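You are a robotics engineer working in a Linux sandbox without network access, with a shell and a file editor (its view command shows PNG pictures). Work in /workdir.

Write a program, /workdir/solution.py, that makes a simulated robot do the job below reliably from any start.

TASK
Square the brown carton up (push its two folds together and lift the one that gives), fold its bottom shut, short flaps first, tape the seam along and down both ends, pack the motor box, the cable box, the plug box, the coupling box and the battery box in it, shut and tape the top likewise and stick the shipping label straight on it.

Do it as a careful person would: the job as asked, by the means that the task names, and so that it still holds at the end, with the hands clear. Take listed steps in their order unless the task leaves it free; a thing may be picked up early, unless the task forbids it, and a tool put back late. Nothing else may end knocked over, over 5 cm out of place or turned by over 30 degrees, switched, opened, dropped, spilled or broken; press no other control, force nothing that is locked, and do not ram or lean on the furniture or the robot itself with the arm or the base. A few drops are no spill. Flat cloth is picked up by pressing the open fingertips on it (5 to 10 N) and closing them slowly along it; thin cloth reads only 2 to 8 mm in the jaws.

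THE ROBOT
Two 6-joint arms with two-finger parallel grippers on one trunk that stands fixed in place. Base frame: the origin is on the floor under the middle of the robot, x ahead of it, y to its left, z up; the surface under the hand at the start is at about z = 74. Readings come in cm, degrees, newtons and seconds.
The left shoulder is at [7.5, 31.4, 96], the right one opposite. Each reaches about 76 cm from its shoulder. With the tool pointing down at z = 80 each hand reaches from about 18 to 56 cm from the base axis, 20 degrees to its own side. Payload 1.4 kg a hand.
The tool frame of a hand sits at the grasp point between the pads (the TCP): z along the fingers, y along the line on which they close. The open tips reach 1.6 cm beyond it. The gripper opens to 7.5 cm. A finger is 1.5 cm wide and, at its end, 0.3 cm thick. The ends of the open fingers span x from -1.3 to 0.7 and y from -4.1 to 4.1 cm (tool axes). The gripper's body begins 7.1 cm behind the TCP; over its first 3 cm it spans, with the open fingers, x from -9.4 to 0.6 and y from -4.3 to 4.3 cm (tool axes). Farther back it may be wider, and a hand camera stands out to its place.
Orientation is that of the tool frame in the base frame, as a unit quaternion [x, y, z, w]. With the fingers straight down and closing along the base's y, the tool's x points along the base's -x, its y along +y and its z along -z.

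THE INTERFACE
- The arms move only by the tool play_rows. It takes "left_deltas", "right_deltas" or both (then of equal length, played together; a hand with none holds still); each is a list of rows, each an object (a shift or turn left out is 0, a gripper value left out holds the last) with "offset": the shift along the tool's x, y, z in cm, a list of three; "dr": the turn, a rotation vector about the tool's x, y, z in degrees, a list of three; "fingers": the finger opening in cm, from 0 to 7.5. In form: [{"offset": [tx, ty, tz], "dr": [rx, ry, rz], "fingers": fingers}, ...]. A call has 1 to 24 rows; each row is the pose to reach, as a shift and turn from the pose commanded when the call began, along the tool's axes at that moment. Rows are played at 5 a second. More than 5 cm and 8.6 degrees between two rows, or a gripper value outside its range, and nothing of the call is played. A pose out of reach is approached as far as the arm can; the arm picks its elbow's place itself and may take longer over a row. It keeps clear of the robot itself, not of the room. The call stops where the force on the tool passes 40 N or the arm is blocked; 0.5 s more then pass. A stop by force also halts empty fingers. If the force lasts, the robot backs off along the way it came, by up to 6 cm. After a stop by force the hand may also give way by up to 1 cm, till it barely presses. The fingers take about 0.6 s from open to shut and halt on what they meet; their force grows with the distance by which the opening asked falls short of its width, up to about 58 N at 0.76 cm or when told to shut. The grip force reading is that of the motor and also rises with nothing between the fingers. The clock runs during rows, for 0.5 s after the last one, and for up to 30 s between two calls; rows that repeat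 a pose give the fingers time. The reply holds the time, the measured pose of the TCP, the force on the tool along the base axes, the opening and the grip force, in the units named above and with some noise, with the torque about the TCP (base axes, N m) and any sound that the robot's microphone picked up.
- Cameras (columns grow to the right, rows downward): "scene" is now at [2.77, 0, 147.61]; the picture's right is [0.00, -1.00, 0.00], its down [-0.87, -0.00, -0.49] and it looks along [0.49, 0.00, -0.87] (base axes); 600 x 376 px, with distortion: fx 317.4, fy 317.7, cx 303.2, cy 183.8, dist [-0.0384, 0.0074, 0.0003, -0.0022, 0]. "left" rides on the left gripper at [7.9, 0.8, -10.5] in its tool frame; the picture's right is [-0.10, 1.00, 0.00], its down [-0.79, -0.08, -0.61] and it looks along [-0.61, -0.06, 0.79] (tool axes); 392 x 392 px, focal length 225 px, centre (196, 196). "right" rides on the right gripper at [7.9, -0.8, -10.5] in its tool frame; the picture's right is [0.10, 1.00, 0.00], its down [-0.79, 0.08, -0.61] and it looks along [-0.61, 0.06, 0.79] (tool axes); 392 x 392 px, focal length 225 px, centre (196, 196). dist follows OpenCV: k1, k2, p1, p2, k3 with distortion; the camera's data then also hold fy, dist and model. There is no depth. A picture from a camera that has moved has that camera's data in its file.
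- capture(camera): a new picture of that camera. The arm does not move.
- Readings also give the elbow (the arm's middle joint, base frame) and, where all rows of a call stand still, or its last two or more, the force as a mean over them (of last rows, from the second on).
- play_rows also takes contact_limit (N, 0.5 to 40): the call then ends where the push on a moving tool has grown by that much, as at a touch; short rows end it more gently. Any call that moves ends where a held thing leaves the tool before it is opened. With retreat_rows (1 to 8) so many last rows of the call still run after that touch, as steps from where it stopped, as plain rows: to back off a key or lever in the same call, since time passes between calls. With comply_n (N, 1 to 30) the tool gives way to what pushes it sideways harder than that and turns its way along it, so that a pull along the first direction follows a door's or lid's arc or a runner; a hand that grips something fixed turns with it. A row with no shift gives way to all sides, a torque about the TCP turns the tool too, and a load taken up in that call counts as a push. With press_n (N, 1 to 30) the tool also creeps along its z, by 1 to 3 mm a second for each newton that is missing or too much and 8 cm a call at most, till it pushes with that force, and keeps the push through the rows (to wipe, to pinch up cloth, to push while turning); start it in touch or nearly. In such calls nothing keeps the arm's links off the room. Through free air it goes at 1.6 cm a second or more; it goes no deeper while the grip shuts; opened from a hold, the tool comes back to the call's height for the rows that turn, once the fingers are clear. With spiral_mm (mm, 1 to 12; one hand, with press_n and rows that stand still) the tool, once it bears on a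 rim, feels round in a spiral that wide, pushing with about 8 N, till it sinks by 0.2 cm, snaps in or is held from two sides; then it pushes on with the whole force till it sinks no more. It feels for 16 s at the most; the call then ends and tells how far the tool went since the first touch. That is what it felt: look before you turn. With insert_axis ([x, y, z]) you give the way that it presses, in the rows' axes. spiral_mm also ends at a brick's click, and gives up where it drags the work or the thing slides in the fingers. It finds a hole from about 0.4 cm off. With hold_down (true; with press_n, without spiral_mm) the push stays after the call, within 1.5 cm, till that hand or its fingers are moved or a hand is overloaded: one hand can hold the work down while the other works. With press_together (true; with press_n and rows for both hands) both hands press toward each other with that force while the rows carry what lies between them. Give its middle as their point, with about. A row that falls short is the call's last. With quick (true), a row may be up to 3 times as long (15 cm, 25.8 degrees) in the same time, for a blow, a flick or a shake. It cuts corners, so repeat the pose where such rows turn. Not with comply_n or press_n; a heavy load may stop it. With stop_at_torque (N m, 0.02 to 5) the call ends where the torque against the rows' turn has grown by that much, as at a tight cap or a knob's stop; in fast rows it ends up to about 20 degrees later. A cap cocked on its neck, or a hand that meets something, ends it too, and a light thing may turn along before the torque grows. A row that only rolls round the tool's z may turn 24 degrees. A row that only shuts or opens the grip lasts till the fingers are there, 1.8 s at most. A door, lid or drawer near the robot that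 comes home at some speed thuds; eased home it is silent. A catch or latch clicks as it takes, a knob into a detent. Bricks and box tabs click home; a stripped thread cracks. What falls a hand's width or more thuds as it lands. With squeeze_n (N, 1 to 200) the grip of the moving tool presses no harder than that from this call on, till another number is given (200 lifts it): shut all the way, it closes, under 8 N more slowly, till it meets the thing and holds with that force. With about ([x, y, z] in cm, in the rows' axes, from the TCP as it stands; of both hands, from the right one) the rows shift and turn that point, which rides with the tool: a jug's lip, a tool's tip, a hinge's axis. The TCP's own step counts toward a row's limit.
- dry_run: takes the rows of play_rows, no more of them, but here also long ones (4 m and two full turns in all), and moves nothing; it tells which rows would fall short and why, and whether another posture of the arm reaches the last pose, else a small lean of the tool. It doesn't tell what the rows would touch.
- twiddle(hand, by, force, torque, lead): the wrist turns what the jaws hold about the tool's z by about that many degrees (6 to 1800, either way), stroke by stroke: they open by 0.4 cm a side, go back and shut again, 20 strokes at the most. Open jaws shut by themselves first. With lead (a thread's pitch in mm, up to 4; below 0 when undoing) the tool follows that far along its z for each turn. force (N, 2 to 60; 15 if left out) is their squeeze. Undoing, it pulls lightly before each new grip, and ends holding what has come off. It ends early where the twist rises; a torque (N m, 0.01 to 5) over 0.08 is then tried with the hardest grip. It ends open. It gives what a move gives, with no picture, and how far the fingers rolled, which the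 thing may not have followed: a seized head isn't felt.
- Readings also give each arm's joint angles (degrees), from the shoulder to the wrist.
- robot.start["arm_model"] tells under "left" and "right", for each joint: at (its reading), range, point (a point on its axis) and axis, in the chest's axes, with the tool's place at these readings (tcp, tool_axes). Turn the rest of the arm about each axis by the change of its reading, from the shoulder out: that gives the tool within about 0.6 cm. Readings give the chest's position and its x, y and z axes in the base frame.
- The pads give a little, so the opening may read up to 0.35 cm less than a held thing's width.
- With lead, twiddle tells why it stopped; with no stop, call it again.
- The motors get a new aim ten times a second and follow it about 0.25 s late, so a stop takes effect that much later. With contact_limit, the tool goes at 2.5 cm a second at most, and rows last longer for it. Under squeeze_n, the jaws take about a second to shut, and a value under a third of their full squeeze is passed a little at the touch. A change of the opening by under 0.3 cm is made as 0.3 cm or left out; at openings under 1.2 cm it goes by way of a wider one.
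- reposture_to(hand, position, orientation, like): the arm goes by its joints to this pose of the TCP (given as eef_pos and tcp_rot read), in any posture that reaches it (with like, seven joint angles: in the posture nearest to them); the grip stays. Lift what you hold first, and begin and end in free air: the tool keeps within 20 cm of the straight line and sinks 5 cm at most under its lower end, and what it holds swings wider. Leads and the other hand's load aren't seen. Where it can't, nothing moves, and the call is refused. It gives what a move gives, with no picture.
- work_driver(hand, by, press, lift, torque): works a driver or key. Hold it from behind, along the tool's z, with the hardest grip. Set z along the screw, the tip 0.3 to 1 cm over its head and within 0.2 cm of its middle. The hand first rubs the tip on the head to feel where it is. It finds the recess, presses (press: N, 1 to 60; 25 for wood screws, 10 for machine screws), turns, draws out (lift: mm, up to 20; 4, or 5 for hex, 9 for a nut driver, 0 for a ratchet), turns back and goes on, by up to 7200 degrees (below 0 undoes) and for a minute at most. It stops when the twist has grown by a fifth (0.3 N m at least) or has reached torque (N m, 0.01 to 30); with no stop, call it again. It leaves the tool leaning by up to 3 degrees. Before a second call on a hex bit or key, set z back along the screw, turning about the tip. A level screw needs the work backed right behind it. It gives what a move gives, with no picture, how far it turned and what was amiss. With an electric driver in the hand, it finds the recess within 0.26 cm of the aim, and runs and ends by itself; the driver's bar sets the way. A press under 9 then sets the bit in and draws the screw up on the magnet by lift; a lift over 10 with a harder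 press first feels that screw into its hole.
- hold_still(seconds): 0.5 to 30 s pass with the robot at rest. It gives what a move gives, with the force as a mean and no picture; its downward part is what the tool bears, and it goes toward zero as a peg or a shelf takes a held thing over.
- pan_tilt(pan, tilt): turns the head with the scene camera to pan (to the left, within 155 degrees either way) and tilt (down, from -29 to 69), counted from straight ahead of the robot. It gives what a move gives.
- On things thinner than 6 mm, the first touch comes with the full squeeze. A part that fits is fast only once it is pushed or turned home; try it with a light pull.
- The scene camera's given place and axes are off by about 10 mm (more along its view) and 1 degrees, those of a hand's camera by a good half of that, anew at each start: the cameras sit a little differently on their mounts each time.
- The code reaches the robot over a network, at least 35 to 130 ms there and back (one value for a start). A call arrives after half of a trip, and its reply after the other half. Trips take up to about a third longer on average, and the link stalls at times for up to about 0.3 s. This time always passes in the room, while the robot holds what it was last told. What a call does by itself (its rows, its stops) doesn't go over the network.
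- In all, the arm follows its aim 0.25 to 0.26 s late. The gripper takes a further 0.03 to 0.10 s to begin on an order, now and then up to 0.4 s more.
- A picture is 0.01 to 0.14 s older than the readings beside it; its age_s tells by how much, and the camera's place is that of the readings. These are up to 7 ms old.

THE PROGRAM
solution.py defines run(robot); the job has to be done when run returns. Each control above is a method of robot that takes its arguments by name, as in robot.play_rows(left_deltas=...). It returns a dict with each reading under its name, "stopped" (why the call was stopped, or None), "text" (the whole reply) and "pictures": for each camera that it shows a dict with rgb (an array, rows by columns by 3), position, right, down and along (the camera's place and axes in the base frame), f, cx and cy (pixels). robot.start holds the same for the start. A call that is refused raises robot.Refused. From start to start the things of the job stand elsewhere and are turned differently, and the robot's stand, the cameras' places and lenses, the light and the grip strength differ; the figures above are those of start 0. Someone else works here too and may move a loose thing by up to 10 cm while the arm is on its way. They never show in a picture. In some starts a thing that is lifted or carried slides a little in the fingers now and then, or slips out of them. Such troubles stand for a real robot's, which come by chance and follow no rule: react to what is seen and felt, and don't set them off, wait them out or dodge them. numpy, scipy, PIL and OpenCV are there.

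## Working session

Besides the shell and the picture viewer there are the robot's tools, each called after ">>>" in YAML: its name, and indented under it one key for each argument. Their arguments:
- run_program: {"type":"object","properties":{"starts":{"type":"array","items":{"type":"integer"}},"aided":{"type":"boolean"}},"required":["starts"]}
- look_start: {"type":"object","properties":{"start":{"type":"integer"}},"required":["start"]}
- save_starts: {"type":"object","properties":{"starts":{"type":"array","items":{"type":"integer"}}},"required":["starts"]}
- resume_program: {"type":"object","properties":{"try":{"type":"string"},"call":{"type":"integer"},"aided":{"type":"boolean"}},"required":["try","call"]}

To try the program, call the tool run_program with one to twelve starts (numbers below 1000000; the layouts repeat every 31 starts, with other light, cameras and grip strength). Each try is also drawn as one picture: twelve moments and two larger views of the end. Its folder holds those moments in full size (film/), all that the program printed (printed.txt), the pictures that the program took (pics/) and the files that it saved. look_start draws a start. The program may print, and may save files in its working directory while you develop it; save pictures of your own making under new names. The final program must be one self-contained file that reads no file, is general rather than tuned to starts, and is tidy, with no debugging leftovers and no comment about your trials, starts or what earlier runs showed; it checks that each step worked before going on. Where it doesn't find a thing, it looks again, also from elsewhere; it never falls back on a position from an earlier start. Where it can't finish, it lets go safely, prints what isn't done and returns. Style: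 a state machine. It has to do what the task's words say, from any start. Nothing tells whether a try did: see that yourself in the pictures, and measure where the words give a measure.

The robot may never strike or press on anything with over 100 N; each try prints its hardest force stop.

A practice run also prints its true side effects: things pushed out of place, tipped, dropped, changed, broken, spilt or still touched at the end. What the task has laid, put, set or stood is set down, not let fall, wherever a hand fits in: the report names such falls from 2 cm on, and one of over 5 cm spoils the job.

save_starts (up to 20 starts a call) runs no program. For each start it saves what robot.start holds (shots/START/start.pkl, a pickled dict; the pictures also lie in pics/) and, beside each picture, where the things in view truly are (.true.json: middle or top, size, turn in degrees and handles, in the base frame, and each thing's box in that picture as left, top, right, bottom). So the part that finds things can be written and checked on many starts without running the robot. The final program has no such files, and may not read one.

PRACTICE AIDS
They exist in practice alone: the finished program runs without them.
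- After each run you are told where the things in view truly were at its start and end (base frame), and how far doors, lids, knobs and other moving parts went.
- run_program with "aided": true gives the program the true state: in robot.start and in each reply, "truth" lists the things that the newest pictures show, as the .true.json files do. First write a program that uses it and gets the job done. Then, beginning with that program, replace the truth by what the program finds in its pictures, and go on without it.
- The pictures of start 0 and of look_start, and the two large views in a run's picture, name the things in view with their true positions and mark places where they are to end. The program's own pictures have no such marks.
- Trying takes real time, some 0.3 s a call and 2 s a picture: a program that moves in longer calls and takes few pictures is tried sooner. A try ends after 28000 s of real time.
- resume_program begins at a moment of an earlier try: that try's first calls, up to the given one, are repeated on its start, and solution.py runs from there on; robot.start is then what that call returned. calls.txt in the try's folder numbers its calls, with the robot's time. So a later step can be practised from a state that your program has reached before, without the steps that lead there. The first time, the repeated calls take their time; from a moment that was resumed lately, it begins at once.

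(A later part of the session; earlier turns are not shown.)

View /workdir/view/a.png

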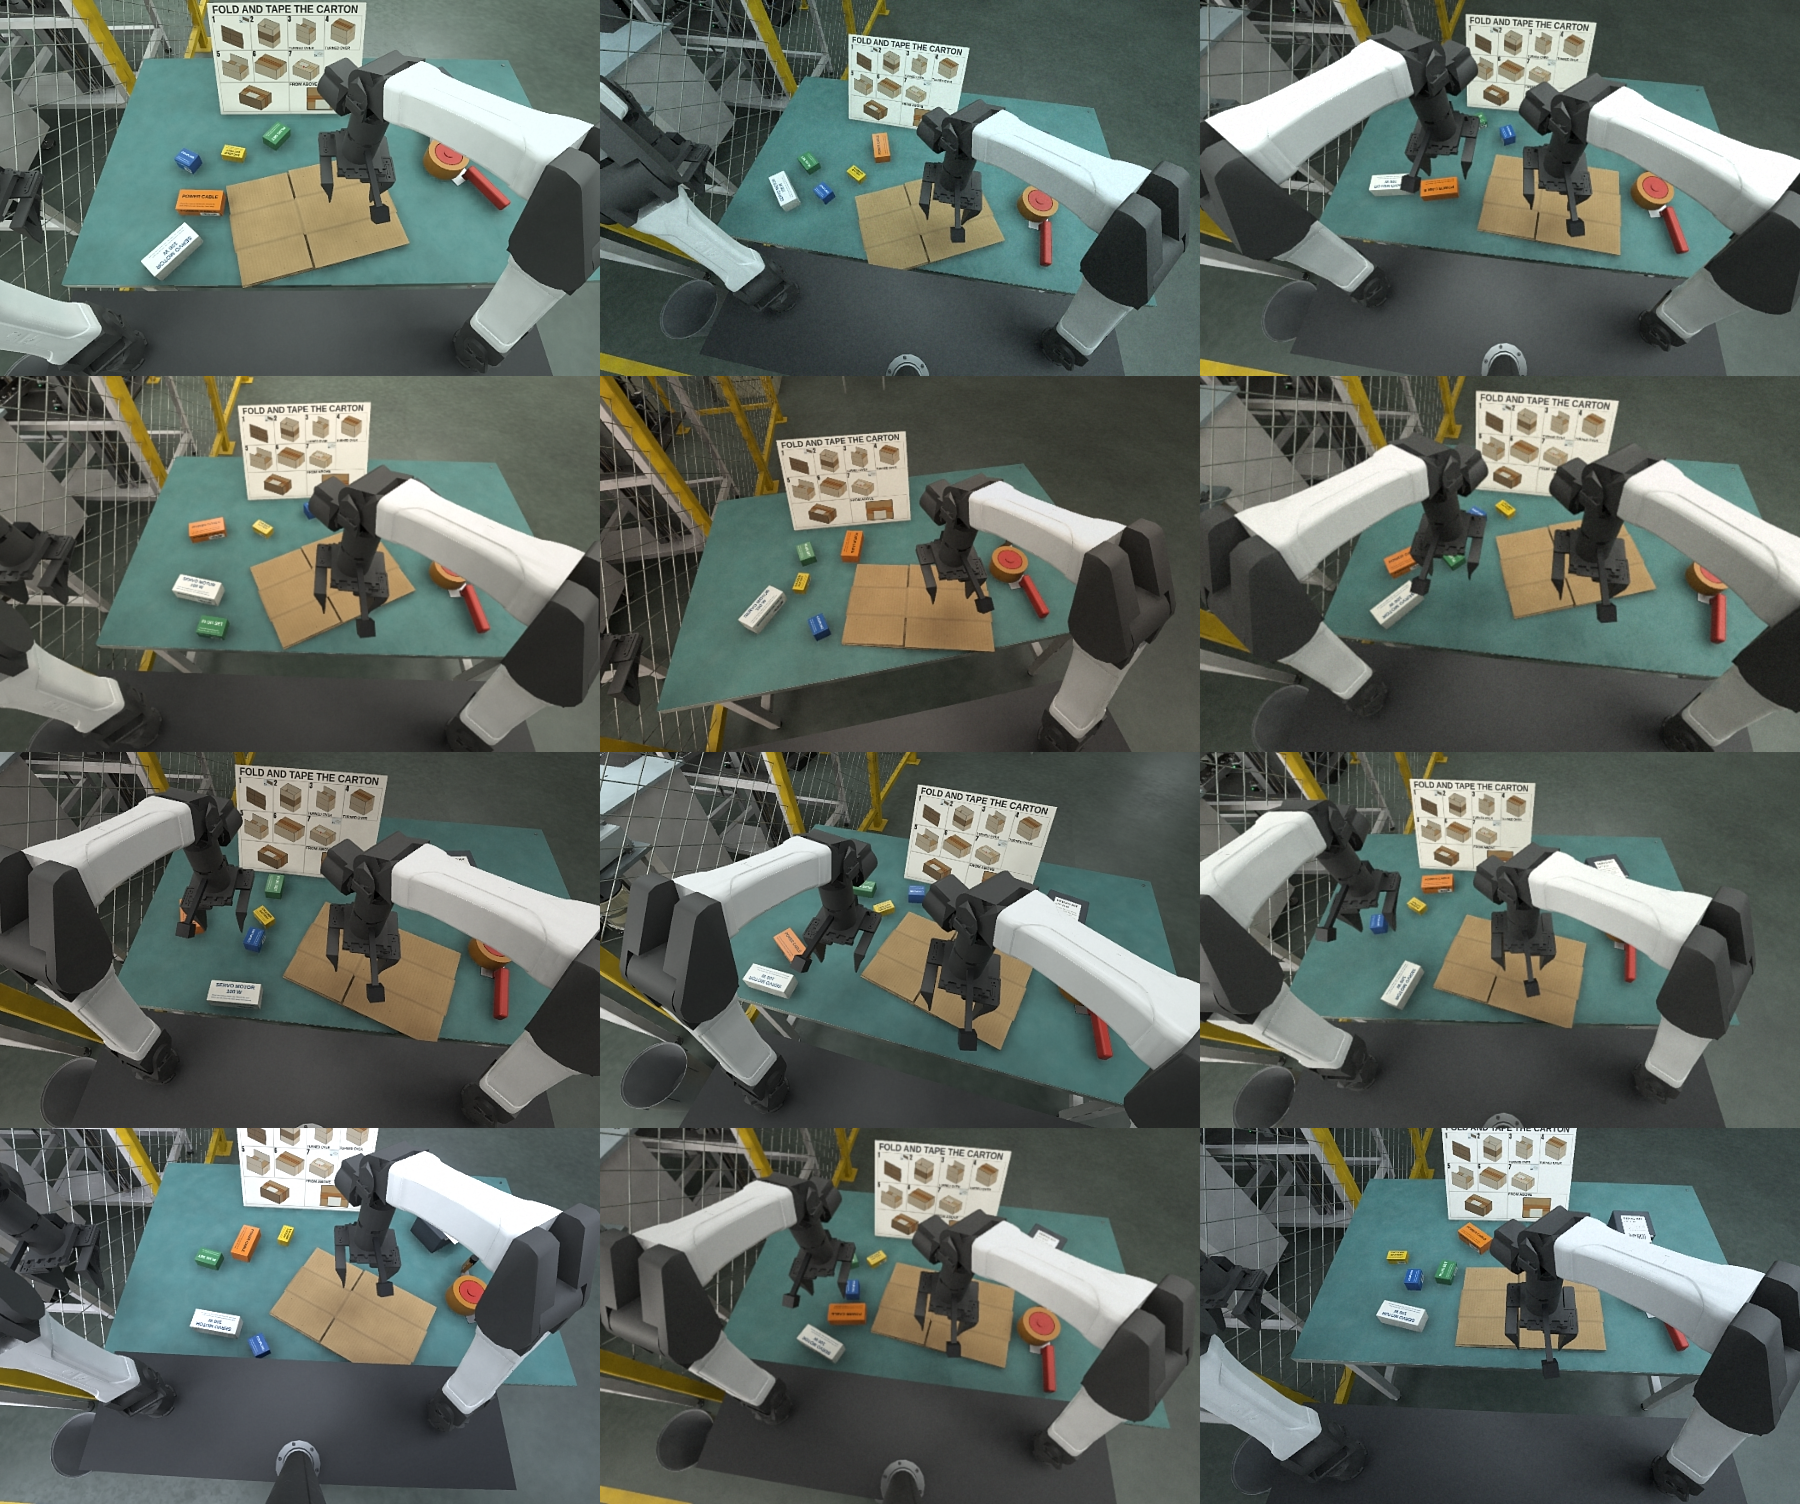

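```bash
cd /workdir; python3 -c "
import pickle, numpy as np, json, glob
from PIL import Image
im=pickle.load(open(f'shots/0/start.pkl','rb'))['pictures']['scene']['rgb']
Image.fromarray(im[0:120,200:380]).resize((1440,960),Image.LANCZOS).save('view/a.png')
for i in range(20):
    T={}
    for c in ['scene','left','right']:
        for t in json.load(open(f'shots/{i}/pics/000_{c}.true.json'))['things']:
            T[t['name']]=t
    print(i)
    for n,t in T.items():
        if 'flap' in n or 'wall' in n: continue
        print('   ',n,{k:v for k,v in t.items() if k not in('name','box')})
" | head -150
```

```text
0
    brown carton {'centre': [35.4, 5.1, 74.2], 'size': [24.0, 10.1, 0.4], 'yaw': -76.0, 'tilt': 0, 'foot_top_z': [74.0, 74.3]}
    motor box {'centre': [27.3, 29.6, 76.1], 'size': [12.5, 5.2, 4.3], 'yaw': 139.0, 'tilt': 0, 'foot_top_z': [74.0, 78.3]}
    brown carton inside {'top': [31.1, 4.0, 82.8], 'size': [22.8, 15.8], 'yaw': -76.0}
    cable box {'centre': [40.1, 25.1, 75.8], 'size': [11.0, 5.5, 3.6], 'yaw': -92.0, 'tilt': 0, 'foot_top_z': [74.0, 77.6]}
    plug box {'centre': [61.6, 6.8, 75.6], 'size': [7.0, 4.8, 3.2], 'yaw': 144.0, 'tilt': 0, 'foot_top_z': [74.0, 77.2]}
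    coupling box {'centre': [52.8, 30.6, 76.0], 'size': [5.2, 4.2, 4.0], 'yaw': -119.0, 'tilt': 0, 'foot_top_z': [74.0, 78.0]}
    battery box {'centre': [55.6, 18.6, 75.3], 'size': [6.0, 3.4, 2.6], 'yaw': 78.0, 'tilt': 0, 'foot_top_z': [74.0, 76.6]}
    shipping label {'centre': [74.9, -43.0, 81.5], 'size': [7.6, 11.4, 0.0], 'yaw': -65.0, 'tilt': 0, 'foot_top_z': [81.4, 81.6]}
1
    motor box {'centre': [36.8, 47.3, 76.1], 'size': [12.5, 5.2, 4.3], 'yaw': 42.0, 'tilt': 0, 'foot_top_z': [74.0, 78.3]}
    brown carton inside {'top': [28.0, 6.2, 82.8], 'size': [22.8, 15.8], 'yaw': -65.0}
    cable box {'centre': [59.9, 19.9, 75.8], 'size': [11.0, 5.5, 3.6], 'yaw': 18.0, 'tilt': 0, 'foot_top_z': [74.0, 77.6]}
    plug box {'centre': [49.3, 43.7, 75.6], 'size': [7.0, 4.8, 3.2], 'yaw': 51.0, 'tilt': 0, 'foot_top_z': [74.0, 77.2]}
    coupling box {'centre': [38.1, 34.2, 76.0], 'size': [5.2, 4.2, 4.0], 'yaw': -124.0, 'tilt': 0, 'foot_top_z': [74.0, 78.0]}
    battery box {'centre': [47.3, 25.8, 75.3], 'size': [6.0, 3.4, 2.6], 'yaw': -122.0, 'tilt': 0, 'foot_top_z': [74.0, 76.6]}
    shipping label {'centre': [64.1, -33.0, 81.5], 'size': [7.6, 11.4, 0.0], 'yaw': -90.0, 'tilt': 0, 'foot_top_z': [81.4, 81.6]}
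    red tape gun {'centre': [41.1, -34.1, 76.9], 'size': [30.7, 12.5, 5.8], 'yaw': -6.0, 'tilt': 0, 'foot_top_z': [74.0, 79.8], 'handles': [[31.6, -34.7, 76.9]]}
2
    motor box {'centre': [37.0, 40.0, 76.1], 'size': [12.5, 5.2, 4.3], 'yaw': 100.0, 'tilt': 0, 'foot_top_z': [74.0, 78.3]}
    brown carton inside {'top': [34.6, -0.5, 82.8], 'size': [22.8, 15.8], 'yaw': -94.0}
    cable box {'centre': [37.5, 25.2, 75.8], 'size': [11.0, 5.5, 3.6], 'yaw': 104.0, 'tilt': 0, 'foot_top_z': [74.0, 77.6]}
    plug box {'centre': [65.6, 19.0, 75.6], 'size': [7.0, 4.8, 3.2], 'yaw': -58.0, 'tilt': 0, 'foot_top_z': [74.0, 77.2]}
    coupling box {'centre': [60.8, 7.0, 76.0], 'size': [5.2, 4.2, 4.0], 'yaw': -154.0, 'tilt': 0, 'foot_top_z': [74.0, 78.0]}
    battery box {'centre': [61.8, 29.9, 75.3], 'size': [6.0, 3.4, 2.6], 'yaw': 89.0, 'tilt': 0, 'foot_top_z': [74.0, 76.6]}
    shipping label {'centre': [64.5, -38.0, 81.5], 'size': [7.6, 11.4, 0.0], 'yaw': -90.0, 'tilt': 0, 'foot_top_z': [81.4, 81.6]}
    red tape gun {'centre': [40.4, -40.6, 76.9], 'size': [30.7, 12.5, 5.8], 'yaw': 10.0, 'tilt': 0, 'foot_top_z': [74.0, 79.8], 'handles': [[31.5, -43.9, 76.9]]}
3
    brown carton {'centre': [42.8, 0.9, 74.2], 'size': [24.0, 10.1, 0.4], 'yaw': -64.0, 'tilt': 0, 'foot_top_z': [74.0, 74.3]}
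    motor box {'centre': [40.8, 30.3, 76.1], 'size': [12.5, 5.2, 4.3], 'yaw': -101.0, 'tilt': 0, 'foot_top_z': [74.0, 78.3]}
    brown carton inside {'top': [38.8, -1.0, 82.8], 'size': [22.8, 15.8], 'yaw': -64.0}
    cable box {'centre': [62.9, 32.6, 75.8], 'size': [11.0, 5.5, 3.6], 'yaw': -74.0, 'tilt': 0, 'foot_top_z': [74.0, 77.6]}
    plug box {'centre': [30.2, 24.2, 75.6], 'size': [7.0, 4.8, 3.2], 'yaw': -97.0, 'tilt': 0, 'foot_top_z': [74.0, 77.2]}
    coupling box {'centre': [72.7, -1.3, 76.0], 'size': [5.2, 4.2, 4.0], 'yaw': 117.0, 'tilt': 0, 'foot_top_z': [74.0, 78.0]}
    battery box {'centre': [64.2, 14.8, 75.3], 'size': [6.0, 3.4, 2.6], 'yaw': -124.0, 'tilt': 0, 'foot_top_z': [74.0, 76.6]}
4
    brown carton {'centre': [48.9, -4.8, 74.2], 'size': [24.0, 10.1, 0.4], 'yaw': -104.0, 'tilt': 0, 'foot_top_z': [74.0, 74.3]}
    motor box {'centre': [52.5, 30.9, 76.1], 'size': [12.5, 5.2, 4.3], 'yaw': -37.0, 'tilt': 0, 'foot_top_z': [74.0, 78.3]}
    brown carton inside {'top': [44.6, -3.7, 82.8], 'size': [22.8, 15.8], 'yaw': -104.0}
    cable box {'centre': [71.6, 4.0, 75.8], 'size': [11.0, 5.5, 3.6], 'yaw': 166.0, 'tilt': 0, 'foot_top_z': [74.0, 77.6]}
    plug box {'centre': [71.5, 19.3, 75.6], 'size': [7.0, 4.8, 3.2], 'yaw': -166.0, 'tilt': 0, 'foot_top_z': [74.0, 77.2]}
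    coupling box {'centre': [43.9, 15.3, 76.0], 'size': [5.2, 4.2, 4.0], 'yaw': -162.0, 'tilt': 0, 'foot_top_z': [74.0, 78.0]}
    battery box {'centre': [60.0, 20.5, 75.3], 'size': [6.0, 3.4, 2.6], 'yaw': -16.0, 'tilt': 0, 'foot_top_z': [74.0, 76.6]}
    red tape gun {'centre': [50.0, -44.0, 76.9], 'size': [30.7, 12.5, 5.8], 'yaw': 1.0, 'tilt': 0, 'foot_top_z': [74.0, 79.8], 'handles': [[40.7, -45.9, 76.9]]}
5
    brown carton {'centre': [46.0, -3.7, 74.2], 'size': [24.0, 10.1, 0.4], 'yaw': -72.0, 'tilt': 0, 'foot_top_z': [74.0, 74.3]}
    motor box {'centre': [29.4, 34.7, 76.1], 'size': [12.5, 5.2, 4.3], 'yaw': 141.0, 'tilt': 0, 'foot_top_z': [74.0, 78.3]}
    brown carton inside {'top': [41.8, -5.0, 82.8], 'size': [22.8, 15.8], 'yaw': -72.0}
    cable box {'centre': [43.1, 36.5, 75.8], 'size': [11.0, 5.5, 3.6], 'yaw': -53.0, 'tilt': 0, 'foot_top_z': [74.0, 77.6]}
    plug box {'centre': [46.1, 23.4, 75.6], 'size': [7.0, 4.8, 3.2], 'yaw': 46.0, 'tilt': 0, 'foot_top_z': [74.0, 77.2]}
    coupling box {'centre': [61.2, 18.5, 76.0], 'size': [5.2, 4.2, 4.0], 'yaw': -121.0, 'tilt': 0, 'foot_top_z': [74.0, 78.0]}
    battery box {'centre': [65.6, 9.7, 75.3], 'size': [6.0, 3.4, 2.6], 'yaw': -130.0, 'tilt': 0, 'foot_top_z': [74.0, 76.6]}
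    shipping label {'centre': [69.2, -41.6, 81.5], 'size': [7.6, 11.4, 0.0], 'yaw': -75.0, 'tilt': 0, 'foot_top_z': [81.4, 81.6]}
6
    brown carton {'centre': [40.0, -4.9, 74.2], 'size': [24.0, 10.1, 0.4], 'yaw': -111.0, 'tilt': 0, 'foot_top_z': [74.0, 74.3]}
    motor box {'centre': [24.7, 21.5, 76.1], 'size': [12.5, 5.2, 4.3], 'yaw': -89.0, 'tilt': 0, 'foot_top_z': [74.0, 78.3]}
    brown carton inside {'top': [35.8, -3.4, 82.8], 'size': [22.8, 15.8], 'yaw': -111.0}
    cable box {'centre': [46.9, 39.6, 75.8], 'size': [11.0, 5.5, 3.6], 'yaw': -160.0, 'tilt': 0, 'foot_top_z': [74.0, 77.6]}
    plug box {'centre': [60.1, 17.2, 75.6], 'size': [7.0, 4.8, 3.2], 'yaw': 178.0, 'tilt': 0, 'foot_top_z': [74.0, 77.2]}
    coupling box {'centre': [40.8, 19.8, 76.0], 'size': [5.2, 4.2, 4.0], 'yaw': -10.0, 'tilt': 0, 'foot_top_z': [74.0, 78.0]}
    battery box {'centre': [48.8, 18.6, 75.3], 'size': [6.0, 3.4, 2.6], 'yaw': -135.0, 'tilt': 0, 'foot_top_z': [74.0, 76.6]}
    shipping label {'centre': [66.8, -37.1, 81.5], 'size': [7.6, 11.4, 0.0], 'yaw': -82.0, 'tilt': 0, 'foot_top_z': [81.4, 81.6]}
7
    motor box {'centre': [30.9, 48.3, 76.1], 'size': [12.5, 5.2, 4.3], 'yaw': 88.0, 'tilt': 0, 'foot_top_z': [74.0, 78.3]}
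    brown carton inside {'top': [45.6, 12.5, 82.8], 'size': [22.8, 15.8], 'yaw': -105.0}
    cable box {'centre': [42.6, 48.2, 75.8], 'size': [11.0, 5.5, 3.6], 'yaw': -124.0, 'tilt': 0, 'foot_top_z': [74.0, 77.6]}
    plug box {'centre': [70.8, 36.2, 75.6], 'size': [7.0, 4.8, 3.2], 'yaw': 92.0, 'tilt': 0, 'foot_top_z': [74.0, 77.2]}
    coupling box {'centre': [72.4, 18.5, 76.0], 'size': [5.2, 4.2, 4.0], 'yaw': 102.0, 'tilt': 0, 'foot_top_z': [74.0, 78.0]}
    battery box {'centre': [64.1, 27.1, 75.3], 'size': [6.0, 3.4, 2.6], 'yaw': 130.0, 'tilt': 0, 'foot_top_z': [74.0, 76.6]}
    shipping label {'centre': [71.2, -26.2, 81.5], 'size': [7.6, 11.4, 0.0], 'yaw': -102.0, 'tilt': 0, 'foot_top_z': [81.4, 81.6]}
8
    brown carton {'centre': [39.0, 6.6, 74.2], 'size': [24.0, 10.1, 0.4], 'yaw': -106.0, 'tilt': 0, 'foot_top_z': [74.0, 74.3]}
    motor box {'centre': [29.1, 29.6, 76.1], 'size': [12.5, 5.2, 4.3], 'yaw': 160.0, 'tilt': 0, 'foot_top_z': [74.0, 78.3]}
    brown carton inside {'top': [34.7, 7.8, 82.8], 'size': [22.8, 15.8], 'yaw': -106.0}
    cable box {'centre': [67.8, 25.7, 75.8], 'size': [11.0, 5.5, 3.6], 'yaw': -84.0, 'tilt': 0, 'foot_top_z': [74.0, 77.6]}
    plug box {'centre': [59.4, -5.2, 75.6], 'size': [7.0, 4.8, 3.2], 'yaw': -7.0, 'tilt': 0, 'foot_top_z': [74.0, 77.2]}
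    coupling box {'centre': [49.8, 42.5, 76.0], 'size': [5.2, 4.2, 4.0], 'yaw': -170.0, 'tilt': 0, 'foot_top_z': [74.0, 78.0]}
    battery box {'centre': [57.9, 31.5, 75.3], 'size': [6.0, 3.4, 2.6], 'yaw': 56.0, 'tilt': 0, 'foot_top_z': [74.0, 76.6]}
    shipping label {'centre': [69.3, -35.2, 81.5], 'size': [7.6, 11.4, 0.0], 'yaw': -76.0, 'tilt': 0, 'foot_top_z': [81.4, 81.6]}
9
    motor box {'centre': [27.6, 24.0, 76.1], 'size': [12.5, 5.2, 4.3], 'yaw': 82.0, 'tilt': 0, 'foot_top_z': [74.0, 78.3]}
    brown carton inside {'top': [34.3, -4.3, 82.8], 'size': [22.8, 15.8], 'yaw': -119.0}
    cable box {'centre': [55.2, 19.6, 75.8], 'size': [11.0, 5.5, 3.6], 'yaw': 166.0, 'tilt': 0, 'foot_top_z': [74.0, 77.6]}
    plug box {'centre': [48.9, 30.2, 75.6], 'size': [7.0, 4.8, 3.2], 'yaw': 75.0, 'tilt': 0, 'foot_top_z': [74.0, 77.2]}
    coupling box {'centre': [21.8, 11.8, 76.0], 'size': [5.2, 4.2, 4.0], 'yaw': -151.0, 'tilt': 0, 'foot_top_z': [74.0, 78.0]}
    battery box {'centre': [59.1, 7.3, 75.3], 'size': [6.0, 3.4, 2.6], 'yaw': 163.0, 'tilt': 0, 'foot_top_z': [74.0, 76.6]}
    shipping label {'centre': [61.0, -43.6, 81.5], 'size': [7.6, 11.4, 0.0], 'yaw': -56.0, 'tilt': 0, 'foot_top_z': [81.4, 81.6]}
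    red tape gun {'centre': [36.1, -48.9, 76.9], 'size': [30.7, 12.5, 5.8], 'yaw': 14.0, 'tilt': 0, 'foot_top_z': [74.0, 79.8], 'handles': [[27.4, -52.9, 76.9]]}
10
    brown carton {'centre': [43.5, 1.1, 74.2], 'size': [24.0, 10.1, 0.4], 'yaw': -99.0, 'tilt': 0, 'foot_top_z': [74.0, 74.3]}
    motor box {'centre': [25.6, 27.8, 76.1], 'size': [12.5, 5.2, 4.3], 'yaw': 68.0, 'tilt': 0, 'foot_top_z': [74.0, 78.3]}
    brown carton inside {'top': [39.1, 1.8, 82.8], 'size': [22.8, 15.8], 'yaw': -99.0}
    cable box {'centre': [36.1, 22.6, 75.8], 'size': [11.0, 5.5, 3.6], 'yaw': 99.0, 'tilt': 0, 'foot_top_z': [74.0, 77.6]}
    plug box {'centre': [57.3, 27.0, 75.6], 'size': [7.0, 4.8, 3.2], 'yaw': -152.0, 'tilt': 0, 'foot_top_z': [74.0, 77.2]}
    coupling box {'centre': [44.8, 23.0, 76.0], 'size': [5.2, 4.2, 4.0], 'yaw': -169.0, 'tilt': 0, 'foot_top_z': [74.0, 78.0]}
    battery box {'centre': [58.3, 17.6, 75.3], 'size': [6.0, 3.4, 2.6], 'yaw': -46.0, 'tilt': 0, 'foot_top_z': [74.0, 76.6]}
    shipping label {'centre': [67.0, -37.1, 81.5], 'size': [7.6, 11.4, 0.0], 'yaw': -120.0, 'tilt': 0, 'foot_top_z': [81.4, 81.6]}
11
    brown carton {'centre': [49.0, 3.5, 74.2], 'size': [24.0, 10.1, 0.4], 'yaw': -90.0, 'tilt': 0, 'foot_top_z': [74.0, 74.3]}
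    motor box {'centre': [43.1, 30.8, 76.1], 'size': [12.5, 5.2, 4.3], 'yaw': 78.0, 'tilt': 0, 'foot_top_z': [74.0, 78.3]}
    brown carton inside {'top': [44.5, 3.5, 82.8], 'size': [22.8, 15.8], 'yaw': -90.0}
    cable box {'centre': [73.9, 13.3, 75.8], 'size': [11.0, 5.5, 3.6], 'yaw': -131.0, 'tilt': 0, 'foot_top_z': [74.0, 77.6]}
    plug box {'centre': [59.4, 20.9, 75.6], 'size': [7.0, 4.8, 3.2], 'yaw': -10.0, 'tilt': 0, 'foot_top_z': [74.0, 77.2]}
    coupling box {'centre': [56.0, 30.2, 76.0], 'size': [5.2, 4.2, 4.0], 'yaw': -1.0, 'tilt': 0, 'foot_top_z': [74.0, 78.0]}
    battery box {'centre': [65.2, 37.6, 75.3], 'size': [6.0, 3.4, 2.6], 'yaw': -89.0, 'tilt': 0, 'foot_top_z': [74.0, 76.6]}
    shipping label {'centre': [74.5, -38.0, 81.5], 'size': [7.6, 11.4, 0.0], 'yaw': -90.0, 'tilt': 0, 'foot_top_z': [81.4, 81.6]}
12
    motor box {'centre': [29.8, 21.2, 76.1], 'size': [12.5, 5.2, 4.3], 'yaw': 109.0, 'tilt': 0, 'foot_top_z': [74.0, 78.3]}
    brown carton inside {'top': [42.9, 1.4, 82.8], 'size': [22.8, 15.8], 'yaw': -119.0}
    cable box {'centre': [51.8, 40.9, 75.8], 'size': [11.0, 5.5, 3.6], 'yaw': -149.0, 'tilt': 0, 'foot_top_z': [74.0, 77.6]}
    plug box {'centre': [59.8, 19.5, 75.6], 'size': [7.0, 4.8, 3.2], 'yaw': 107.0, 'tilt': 0, 'foot_top_z': [74.0, 77.2]}
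    coupling box {'centre': [27.5, 34.6, 76.0], 'size': [5.2, 4.2, 4.0], 'yaw': -130.0, 'tilt': 0, 'foot_top_z': [74.0, 78.0]}
    battery box {'centre': [46.9, 20.3, 75.3], 'size': [6.0, 3.4, 2.6], 'yaw': -175.0, 'tilt': 0, 'foot_top_z': [74.0, 76.6]}
    shipping label {'centre': [70.2, -45.3, 81.5], 'size': [7.6, 11.4, 0.0], 'yaw': -110.0, 'tilt': 0, 'foot_top_z': [81.4, 81.6]}
    red tape gun {'centre': [40.5, -40.0, 76.9], 'size': [30.7, 12.5, 5.8], 'yaw': 8.0, 'tilt': 0, 'foot_top_z': [74.0, 79.8], 'handles': [[31.5, -43.0, 76.9]]}
13
    brown carton {'centre': [39.0, 13.5, 74.2], 'size': [24.0, 10.1, 0.4], 'yaw': -90.0, 'tilt': 0, 'foot_top_z': [74.0, 74.3]}
    motor box {'centre': [27.1, 41.7, 76.1], 'size': [12.5, 5.2, 4.3], 'yaw': 21.0, 'tilt': 0, 'foot_top_z': [74.0, 78.3]}
    brown carton inside {'top': [34.5, 13.5, 82.8], 'size': [22.8, 15.8], 'yaw': -90.0}
    cable box {'centre': [45.8, 52.0, 75.8], 'size': [11.0, 5.5, 3.6], 'yaw': -6.0, 'tilt': 0, 'foot_top_z': [74.0, 77.6]}
    plug box {'centre': [46.2, 39.2, 75.6], 'size': [7.0, 4.8, 3.2], 'yaw': 86.0, 'tilt': 0, 'foot_top_z': [74.0, 77.2]}
    coupling box {'centre': [56.3, 46.4, 76.0], 'size': [5.2, 4.2, 4.0], 'yaw': 130.0, 'tilt': 0, 'foot_top_z': [74.0, 78.0]}
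    battery box {'centre': [60.3, 4.9, 75.3], 'size': [6.0, 3.4, 2.6], 'yaw': -59.0, 'tilt': 0, 'foot_top_z': [74.0, 76.6]}
    shipping label {'centre': [64.5, -28.0, 81.5], 'size': [7.6, 11.4, 0.0], 'yaw': -90.0, 'tilt': 0, 'foot_top_z': [81.4, 81.6]}
14
    brown carton {'centre': [44.0, 8.5, 74.2], 'size': [24.0, 10.1, 0.4], 'yaw': -90.0, 'tilt': 0, 'foot_top_z': [74.0, 74.3]}
    motor box {'centre': [33.0, 41.0, 76.1], 'size': [12.5, 5.2, 4.3], 'yaw': 28.0, 'tilt': 0, 'foot_top_z': [74.0, 78.3]}
    brown carton inside {'top': [39.5, 8.5, 82.8], 'size': [22.8, 15.8], 'yaw': -90.0}
    cable box {'centre': [51.2, 40.8, 75.8], 'size': [11.0, 5.5, 3.6], 'yaw': 23.0, 'tilt': 0, 'foot_top_z': [74.0, 77.6]}
    plug box {'centre': [66.5, 15.9, 75.6], 'size': [7.0, 4.8, 3.2], 'yaw': -107.0, 'tilt': 0, 'foot_top_z': [74.0, 77.2]}
    coupling box {'centre': [63.8, 25.2, 76.0], 'size': [5.2, 4.2, 4.0], 'yaw': 169.0, 'tilt': 0, 'foot_top_z': [74.0, 78.0]}
    battery box {'centre': [40.3, 31.1, 75.3], 'size': [6.0, 3.4, 2.6], 'yaw': 9.0, 'tilt': 0, 'foot_top_z': [74.0, 76.6]}
    shipping label {'centre': [69.5, -33.0, 81.5], 'size': [7.6, 11.4, 0.0], 'yaw': -90.0, 'tilt': 0, 'foot_top_z': [81.4, 81.6]}
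15
    brown carton {'centre': [38.4, -3.0, 74.2], 'size': [24.0, 10.1, 0.4], 'yaw': -76.0, 'tilt': 0, 'foot_top_z': [74.0, 74.3]}
    motor box {'centre': [24.6, 34.9, 76.1], 'size': [12.5, 5.2, 4.3], 'yaw': 162.0, 'tilt': 0, 'foot_top_z': [74.0, 78.3]}
    brown carton inside {'top': [34.1, -4.1, 82.8], 'size': [22.8, 15.8], 'yaw': -76.0}
    cable box {'centre': [32.8, 19.5, 75.8], 'size': [11.0, 5.5, 3.6], 'yaw': -93.0, 'tilt': 0, 'foot_top_z': [74.0, 77.6]}
    plug box {'centre': [45.9, 22.4, 75.6], 'size': [7.0, 4.8, 3.2], 'yaw': 143.0, 'tilt': 0, 'foot_top_z': [74.0, 77.2]}
    coupling box {'centre': [46.0, 34.4, 76.0], 'size': [5.2, 4.2, 4.0], 'yaw': -7.0, 'tilt': 0, 'foot_top_z': [74.0, 78.0]}
    battery box {'centre': [55.3, 23.7, 75.3], 'size': [6.0, 3.4, 2.6], 'yaw': -63.0, 'tilt': 0, 'foot_top_z': [74.0, 76.6]}
    shipping label {'centre': [64.8, -32.1, 81.5], 'size': [7.6, 11.4, 0.0], 'yaw': -87.0, 'tilt': 0, 'foot_top_z': [81.4, 81.6]}
16
    motor box {'centre': [31.0, 13.9, 76.1], 'size': [12.5, 5.2, 4.3], 'yaw': -120.0, 'tilt': 0, 'foot_top_z': [74.0, 78.3]}
    brown carton inside {'top': [37.2, -7.0, 82.8], 'size': [22.8, 15.8], 'yaw': -87.0}
    cable box {'centre': [55.3, 35.9, 75.8], 'size': [11.0, 5.5, 3.6], 'yaw': -81.0, 'tilt': 0, 'foot_top_z': [74.0, 77.6]}
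    plug box {'centre': [68.0, 14.2, 75.6], 'size': [7.0, 4.8, 3.2], 'yaw': -25.0, 'tilt': 0, 'foot_top_z': [74.0, 77.2]}
    coupling box {'centre': [38.8, 26.5, 76.0], 'size': [5.2, 4.2, 4.0], 'yaw': 49.0, 'tilt': 0, 'foot_top_z': [74.0, 78.0]}
    battery box {'centre': [71.6, 4.3, 75.3], 'size': [6.0, 3.4, 2.6], 'yaw': 24.0, 'tilt': 0, 'foot_top_z': [74.0, 76.6]}
17Exception ignored on flushing sys.stdout:
BrokenPipeError: [Errno 32] Broken pipe
```

View /workdir/view/a.png

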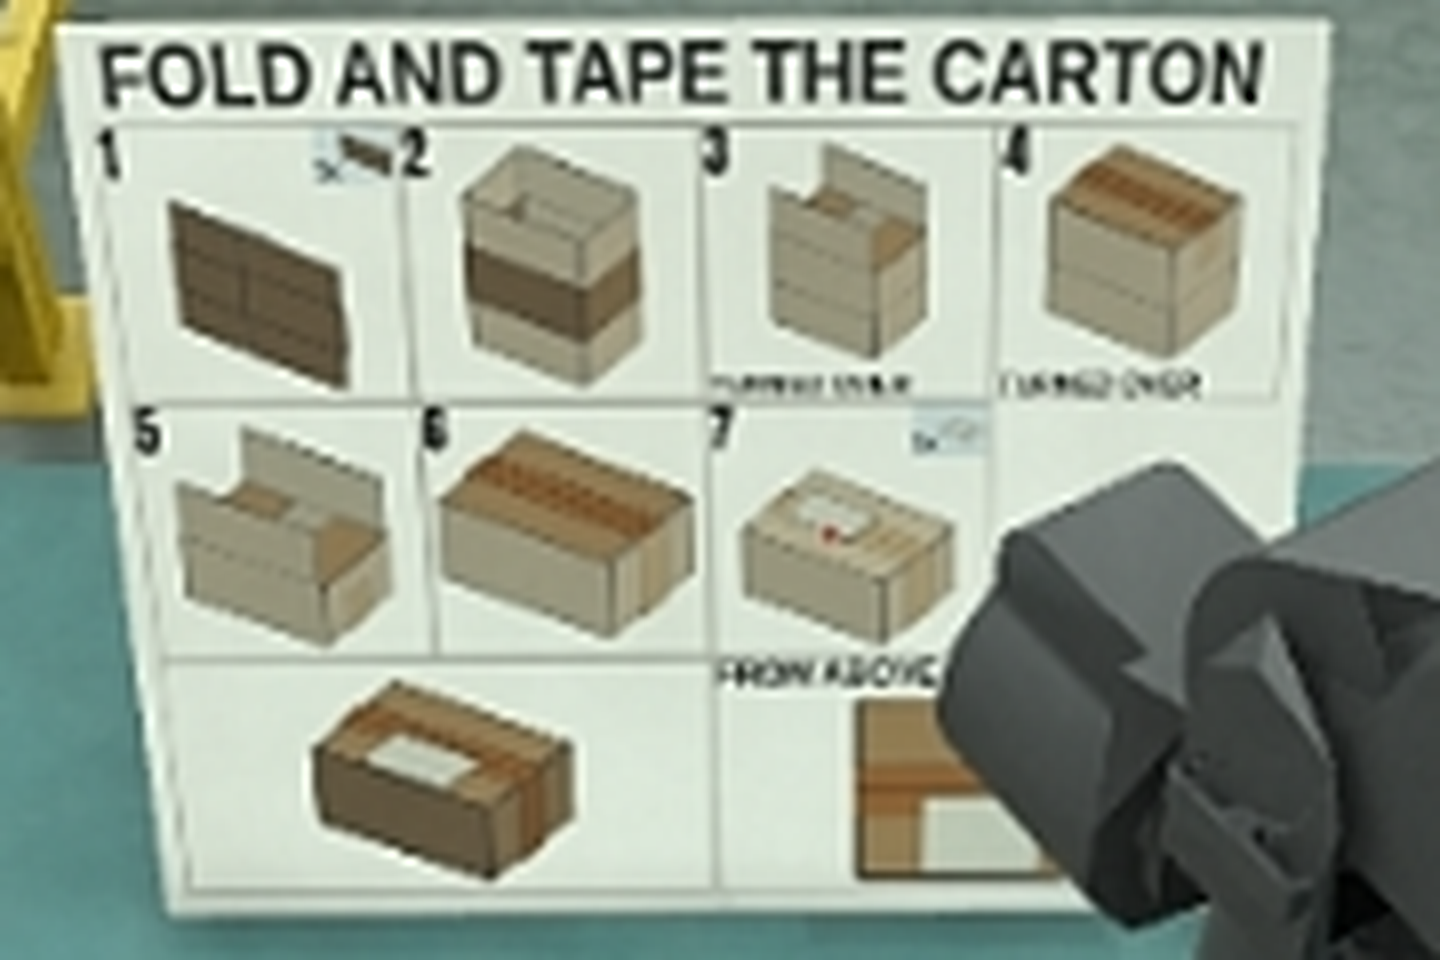

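```bash
mkdir -p /workdir/src /workdir/exp; cd /workdir; cat > src/kin.py <<'EOF'
import math
import numpy as np
import cv2
from scipy.spatial.transform import Rotation as Rot
from scipy.optimize import least_squares

X, Y, Z = np.eye(3)
HANDS = ("left", "right")


def vec(*a):
    return np.array(a, float)


def unit(v):
    v = np.asarray(v, float)
    return v / (np.linalg.norm(v) + 1e-12)


def turn(axis, deg):
    """Rotation matrix about an axis."""
    return cv2.Rodrigues(unit(axis) * math.radians(deg))[0]


def rotvec(R):
    """Rotation vector of a matrix, in degrees."""
    return Rot.from_matrix(R).as_rotvec(degrees=True)


def pose(p, R=np.eye(3)):
    T = np.eye(4)
    T[:3, :3], T[:3, 3] = R, p
    return T


def inv(T):
    return pose(-T[:3, :3].T @ T[:3, 3], T[:3, :3].T)


def apply(T, p):
    return np.asarray(p, float) @ T[:3, :3].T + T[:3, 3]


def tool(along, cam):
    """Tool axes with the fingers along `along` and the camera's side toward `cam`."""
    z = unit(along)
    x = unit(np.asarray(cam, float) - z * np.dot(cam, z))
    return np.column_stack([x, np.cross(z, x), z])


def blend(A, B, t):
    w = rotvec(A[:3, :3].T @ B[:3, :3])
    return pose(A[:3, 3] * (1 - t) + B[:3, 3] * t, A[:3, :3] @ turn(w, np.linalg.norm(w) * t))


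def gap(A, B):
    """Distance (cm) and angle (degrees) between two poses."""
    return np.linalg.norm(A[:3, 3] - B[:3, 3]), np.linalg.norm(rotvec(A[:3, :3].T @ B[:3, :3]))


class Arm:
    """Forward and inverse kinematics of one arm, in the base frame."""
    USED = [0, 1, 3, 4, 5, 6]

    def __init__(self, model, chest):
        self.at = np.array(model["at"], float)[self.USED]
        self.lo, self.hi = np.array(model["range"], float)[self.USED].T
        self.point = np.array(model["point"], float)[self.USED] + chest
        self.axis = np.array([unit(a) for a in np.array(model["axis"], float)[self.USED]])
        u, _, vt = np.linalg.svd(np.array(model["tool_axes"], float).T)
        self.home = pose(np.array(model["tcp"], float) + chest, u @ vt)

    def chain(self, q):
        T, points, axes = np.eye(4), [], []
        for p, a, d in zip(self.point, self.axis, q - self.at):
            points.append(T[:3, :3] @ p + T[:3, 3])
            axes.append(T[:3, :3] @ a)
            R = cv2.Rodrigues(a * math.radians(d))[0]
            T = T @ pose(p - R @ p, R)
        return T @ self.home, np.array(points), np.array(axes)

    def fk(self, q):
        return self.chain(q)[0]

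    def ik(self, T, q, margin=2.0, steps=40):
        """Joint angles near q for the pose T, and what is left over (cm, degrees)."""
        q = np.clip(np.array(q, float), self.lo + margin, self.hi - margin)
        for _ in range(steps):
            F, points, axes = self.chain(q)
            e = np.r_[T[:3, 3] - F[:3, 3], 15 * cv2.Rodrigues(T[:3, :3] @ F[:3, :3].T)[0].ravel()]
            if np.linalg.norm(e) < 0.01:
                break
            J = np.vstack([np.cross(axes, F[:3, 3] - points).T, 15 * axes.T])
            dq = np.degrees(J.T @ np.linalg.solve(J @ J.T + 0.3 * np.eye(6), e))
            q = np.clip(q + dq * min(1, 20 / np.abs(dq).max()), self.lo + margin, self.hi - margin)
        return q, gap(self.fk(q), T)
EOF
cat > exp/e1.py <<'EOF'
def run(robot):
    import os, sys
    print(os.getcwd(), os.listdir('.'), sys.version)
    s = robot.start
    print(s.keys())
    print([t['name'] for t in s['truth']])
    r = robot.play_rows(right_deltas=[{"offset":[0,-4*i,-1.5*i]} for i in range(1,11)])
    print(r['text']); print(r.keys(), r['pictures'].keys())
    r = robot.capture(camera='scene')
    print(r['text']); print(r.keys())
    print(r['truth'])
    r = robot.capture(camera='right')
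    r = robot.dry_run(right_deltas=[{"offset":[-50,0,0]}])
    print(r['text'], r.keys())
    r = robot.hold_still(seconds=0.5)
    print(r['text'])
    r = robot.pan_tilt(pan=-30, tilt=45)
    print(r['text'], r['pictures'].keys())
EOF
cat src/kin.py exp/e1.py > solution.py
```

```text
(no output)
```

>>> run_program:
  starts: [0]
  aided: true

```text
start 0: the program ran to its end; ended at 4 s after 6 calls; force stops 0; side effects: none; picture: runs/003_start0/film.png
truly, at the start (base frame, cm): brown carton middle [35.4, 5.1, 74.2], turned -76.0 degrees; motor box middle [27.3, 29.6, 76.1], turned 139.0 degrees; brown carton inside top [31.1, 4.0, 82.8], turned -76.0 degrees; cable box middle [40.1, 25.1, 75.8], turned -92.0 degrees; plug box middle [61.6, 6.8, 75.6], turned 144.0 degrees; coupling box middle [52.8, 30.6, 76.0], turned -119.0 degrees; battery box middle [55.6, 18.6, 75.3], turned 78.0 degrees; shipping label middle [74.9, -43.0, 81.5], turned -65.0 degrees; brown carton back bottom flap middle [30.5, -13.7, 75.2], turned to 0.0 degrees (shut 90.0, open 0.0); brown carton back wall middle [39.6, -11.4, 75.2], turned to 178.0 degrees (shut 90.0, open 0.0); brown carton front bottom flap middle [26.3, 2.8, 74.2], turned to 0.0 degrees (shut 90.0, open 0.0); brown carton left bottom flap middle [25.8, 6.3, 74.9], turned to 0.0 degrees (shut 90.0, open 0.0); brown carton back top flap middle [48.7, -9.0, 75.2], turned to 0.0 degrees (shut 90.0, open 0.0); brown carton left wall middle [34.5, 8.5, 74.9], turned to 2.0 degrees (shut 90.0, open 0.0); brown carton front top flap middle [44.5, 7.4, 74.2], turned to 0.0 degrees (shut 90.0, open 0.0); brown carton left top flap middle [43.3, 10.7, 74.9], turned to 0.0 degrees (shut 90.0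, open 0.0)
truly, at the end (base frame, cm): brown carton middle [35.4, 5.1, 74.2], turned -76.0 degrees; motor box middle [27.3, 29.6, 76.1], turned 139.0 degrees; brown carton inside top [31.1, 4.0, 82.8], turned -76.0 degrees; cable box middle [40.1, 25.1, 75.8], turned -92.0 degrees; plug box middle [61.6, 6.8, 75.6], turned 144.0 degrees; coupling box middle [52.8, 30.6, 76.0], turned -119.0 degrees; battery box middle [55.6, 18.6, 75.3], turned 78.0 degrees; shipping label middle [74.9, -43.0, 81.5], turned -65.0 degrees; brown carton back bottom flap middle [30.5, -13.7, 75.2], turned to 0.0 degrees (shut 90.0, open 0.0); brown carton back wall middle [39.6, -11.4, 75.2], turned to 178.0 degrees (shut 90.0, open 0.0); red tape gun middle [50.1, -42.4, 76.9], turned 32.0 degrees; brown carton back top flap middle [48.7, -9.0, 75.2], turned to 0.0 degrees (shut 90.0, open 0.0); brown carton front bottom flap middle [26.3, 2.8, 74.2], turned to 0.0 degrees (shut 90.0, open 0.0)
truly, parts that move: brown carton back bottom flap turns from 90 (shut) to 0 (open) degrees: 0 at the start, 0 to 0 on the way, 0 at the end; brown carton back wall turns from 90 (shut) to 0 (open) degrees: 178 at the start, 178 to 178 on the way, 178 at the end; brown carton front bottom flap turns from 90 (shut) to 0 (open) degrees: 0 at the start, 0 to 0 on the way, 0 at the end; brown carton left bottom flap turns from 90 (shut) to 0 (open) degrees: 0 at the start, 0 to 0 on the way, 0 at the end; brown carton back top flap turns from 90 (shut) to 0 (open) degrees: 0 at the start, 0 to 0 on the way, 0 at the end; brown carton left wall turns from 90 (shut) to 0 (open) degrees: 2 at the start, 2 to 2 on the way, 2 at the end; brown carton front top flap turns from 90 (shut) to 0 (open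) degrees: 0 at the start, 0 to 0 on the way, 0 at the end; brown carton left top flap turns from 90 (shut) to 0 (open) degrees: 0 at the start, 0 to 0 on the way, 0 at the end
4, 75.2], 'moves': 'turns', 'axis': [-0.97, -0.25, 0.0], 'pivot': [42.6, -23.0, 75.0], 'now': 178.0, 'shut_open': [90.0, 0.0]}, {'name': 'red tape gun', 'centre': [50.1, -42.4, 76.9], 'size': [30.7, 12.5, 5.8], 'yaw': 32.0, 'tilt': 0, 'foot_top_z': [74.0, 79.8], 'handles': [[43.1, -48.7, 76.9]]}, {'name': 'brown carton back top flap', 'centre': [48.7, -9.0, 75.2], 'handles': [[52.1, -8.2, 75.2]], 'moves': 'turns', 'axis': [-0.25, 0.97, 0.0], 'pivot': [44.5, -10.1, 75.2], 'now': 0.0, 'shut_open': [90.0, 0.0]}, {'name': 'brown carton front bottom flap', 'centre': [26.3, 2.8, 74.2], 'handles': [[22.0, 5.7, 74.2]], 'moves': 'turns', 'axis': [-0.25, 0.97, 0.0], 'pivot': [30.5, 3.9, 74.2], 'now': 0.0, 'shut_open': [90.0, 0.0]}]
right hand would fall short: row 1 (row 1: joint 4 at its end (1 is at the shoulder); short by 48.0 cm and 0.0 degrees; no clear posture reaches the last pose from here) dict_keys(['stopped', 'text', 'right hand would fall short', 'truth', 'pictures'])
time_s: 3.0
left_eef_pos: [23.17, 50.09, 95.65]
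left_tcp_rot: [-0.007, 1.0, 0.004, -0.004]
left_force: [0.5, 0.4, -0.4]
left_mean force: [0.08, 0.1, 0.0]
left_wrist_torque: [0.01, 0.0, 0.0]
left_opening: 7.5
left_grip_force: 0.1
left_joint angles: [-42.7, 5.4, 0.0, 104.5, 70.2, 90.7, -41.9]
left_elbow: [9.31, 33.01, 122.28]
right_eef_pos: [31.68, -30.28, 102.21]
right_tcp_rot: [-0.001, 1.0, 0.001, -0.017]
right_force: [-0.4, 0.6, -3.5]
right_mean force: [-0.37, 0.44, -3.37]
right_wrist_torque: [-0.04, -0.07, -0.1]
right_opening: 7.5
right_grip_force: 0.0
right_joint angles: [-0.6, 8.8, 0.0, 85.9, 87.4, 89.9, -0.7]
right_elbow: [12.0, -30.09, 122.1]
chest position: [-0.0, 0.01, 96.01]
chest axes: [[1.0, 0.0, 0.0], [0.0, 1.0, 0.0], [0.0, 0.0, 1.0]]
head pan, tilt: [0.0, 60.3]
time_s: 4.4
left_eef_pos: [23.17, 50.09, 95.65]
left_tcp_rot: [-0.007, 1.0, 0.004, -0.004]
left_force: [1.1, 0.1, 0.6]
left_wrist_torque: [-0.02, 0.01, 0.0]
left_opening: 7.5
left_grip_force: 0.0
left_joint angles: [-42.7, 5.3, 0.0, 104.5, 70.2, 90.7, -41.9]
left_elbow: [9.31, 33.01, 122.28]
right_eef_pos: [31.69, -30.28, 102.23]
right_tcp_rot: [-0.001, 1.0, 0.001, -0.017]
right_force: [-0.2, 0.3, -2.8]
right_wrist_torque: [-0.08, -0.05, -0.05]
right_opening: 7.5
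right_grip_force: 0.1
right_joint angles: [-0.6, 8.7, 0.0, 85.9, 87.4, 89.9, -0.7]
right_elbow: [12.0, -30.09, 122.1]
chest position: [-0.0, 0.01, 96.01]
chest axes: [[1.0, 0.0, 0.0], [0.0, 1.0, 0.0], [0.0, 0.0, 1.0]]
head pan, tilt: [-29.9, 45.0] dict_keys([])
```

```bash
cd /workdir; ls -R runs/003_start0; cat runs/003_start0/calls.txt; head -c 2500 runs/003_start0/printed.txt
```

```text
runs/003_start0:
calls.txt
film
film.png
pics
printed.txt
solution.py

runs/003_start0/film:
00_0s.png
01_0s.png
02_0s.png
03_2s.png
04_2s.png
05_2s.png
06_2s.png
07_2s.png
08_2s.png
09_4s.png
10_4s.png
11_4s.png

runs/003_start0/pics:
000_left.json
000_left.png
000_right.json
000_right.png
000_scene.json
000_scene.png
002_scene.json
002_scene.png
003_right.json
003_right.png
1 1.8 s play_rows
2 1.8 s capture
3 1.9 s capture
4 1.9 s dry_run
5 3.0 s hold_still
6 4.4 s pan_tilt
/workdir/runs/003_start0 ['.link', 'solution.py', 'printed.txt', 'pics'] 3.13.15 (main, Aug  5 2026, 12:25:43) [GCC 15.3.0]
dict_keys(['stopped', 'text', 'time_s', 'left_eef_pos', 'left_tcp_rot', 'left_force', 'left_wrist_torque', 'left_opening', 'left_grip_force', 'left_joint angles', 'left_elbow', 'right_eef_pos', 'right_tcp_rot', 'right_force', 'right_wrist_torque', 'right_opening', 'right_grip_force', 'right_joint angles', 'right_elbow', 'chest position', 'chest axes', 'head pan, tilt', 'truth', 'pictures', 'arm_model'])
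['brown carton', 'motor box', 'brown carton inside', 'cable box', 'plug box', 'coupling box', 'battery box', 'shipping label', 'brown carton back bottom flap', 'brown carton back wall', 'brown carton front bottom flap', 'brown carton left bottom flap', 'brown carton back top flap', 'brown carton left wall', 'brown carton front top flap', 'brown carton left top flap']
time_s: 1.8
left_eef_pos: [23.18, 50.08, 95.65]
left_tcp_rot: [-0.007, 1.0, 0.004, -0.004]
left_force: [-0.1, 0.4, -0.4]
left_wrist_torque: [0.0, 0.02, 0.02]
left_opening: 7.5
left_grip_force: 0.1
left_joint angles: [-42.7, 5.4, 0.0, 104.5, 70.2, 90.7, -41.9]
left_elbow: [9.31, 33.01, 122.28]
right_eef_pos: [31.75, -30.26, 102.18]
right_tcp_rot: [0.004, 1.0, 0.001, -0.016]
right_force: [0.3, 0.2, -4.1]
right_wrist_torque: [-0.08, -0.05, -0.09]
right_opening: 7.5
right_grip_force: 0.1
right_joint angles: [-0.6, 8.8, 0.0, 85.9, 87.1, 89.9, -0.2]
right_elbow: [12.0, -30.09, 122.1]
right hand out of reach, approached as far as the arm can: row 6 (row 6: joint 4 at its end (1 is at the shoulder); short by 4.1 cm and 0.0 degrees)
right joints allow a turn about the tool's z of: [120.0, -120.0]
chest position: [-0.0, 0.01, 96.01]
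chest axes: [[1.0, 0.0, 0.0], [0.0, 1.0, 0.0], [0.0, 0.0, 1.0]]
head pan, tilt: [0.0, 60.3]
dict_keys(['stopped', 'text', 'time_s', 'left_eef_pos', 'left_tcp_rot', 'left_force', 'left_wrist_torque', 'left_opening', 'left_grip_force', 'left_joint angles', 'left_elbow', 'right_eef_pos', 'right_tcp_rot', 'right_force', 'right_wrist_torque', 'right_opening', 'right_grip_force', 'right_joint angles', 'right_elbow', 'right hand out of reach, approached as far as the arm can', "right joints allow a turn about the tool's z of", 'chest position', 'chest axes', 'head pan, tilt', 'truth', 'pictures']) dict_keys([])
taken
dict_keys(['stopped', 'text', 'taken', 'truth', 'pictures'])
[{'name': 'brown carton', 'centre': [35.4, 5.1, 74.2], 'size': [24.0, 10.1, 0.4], 'ya
```

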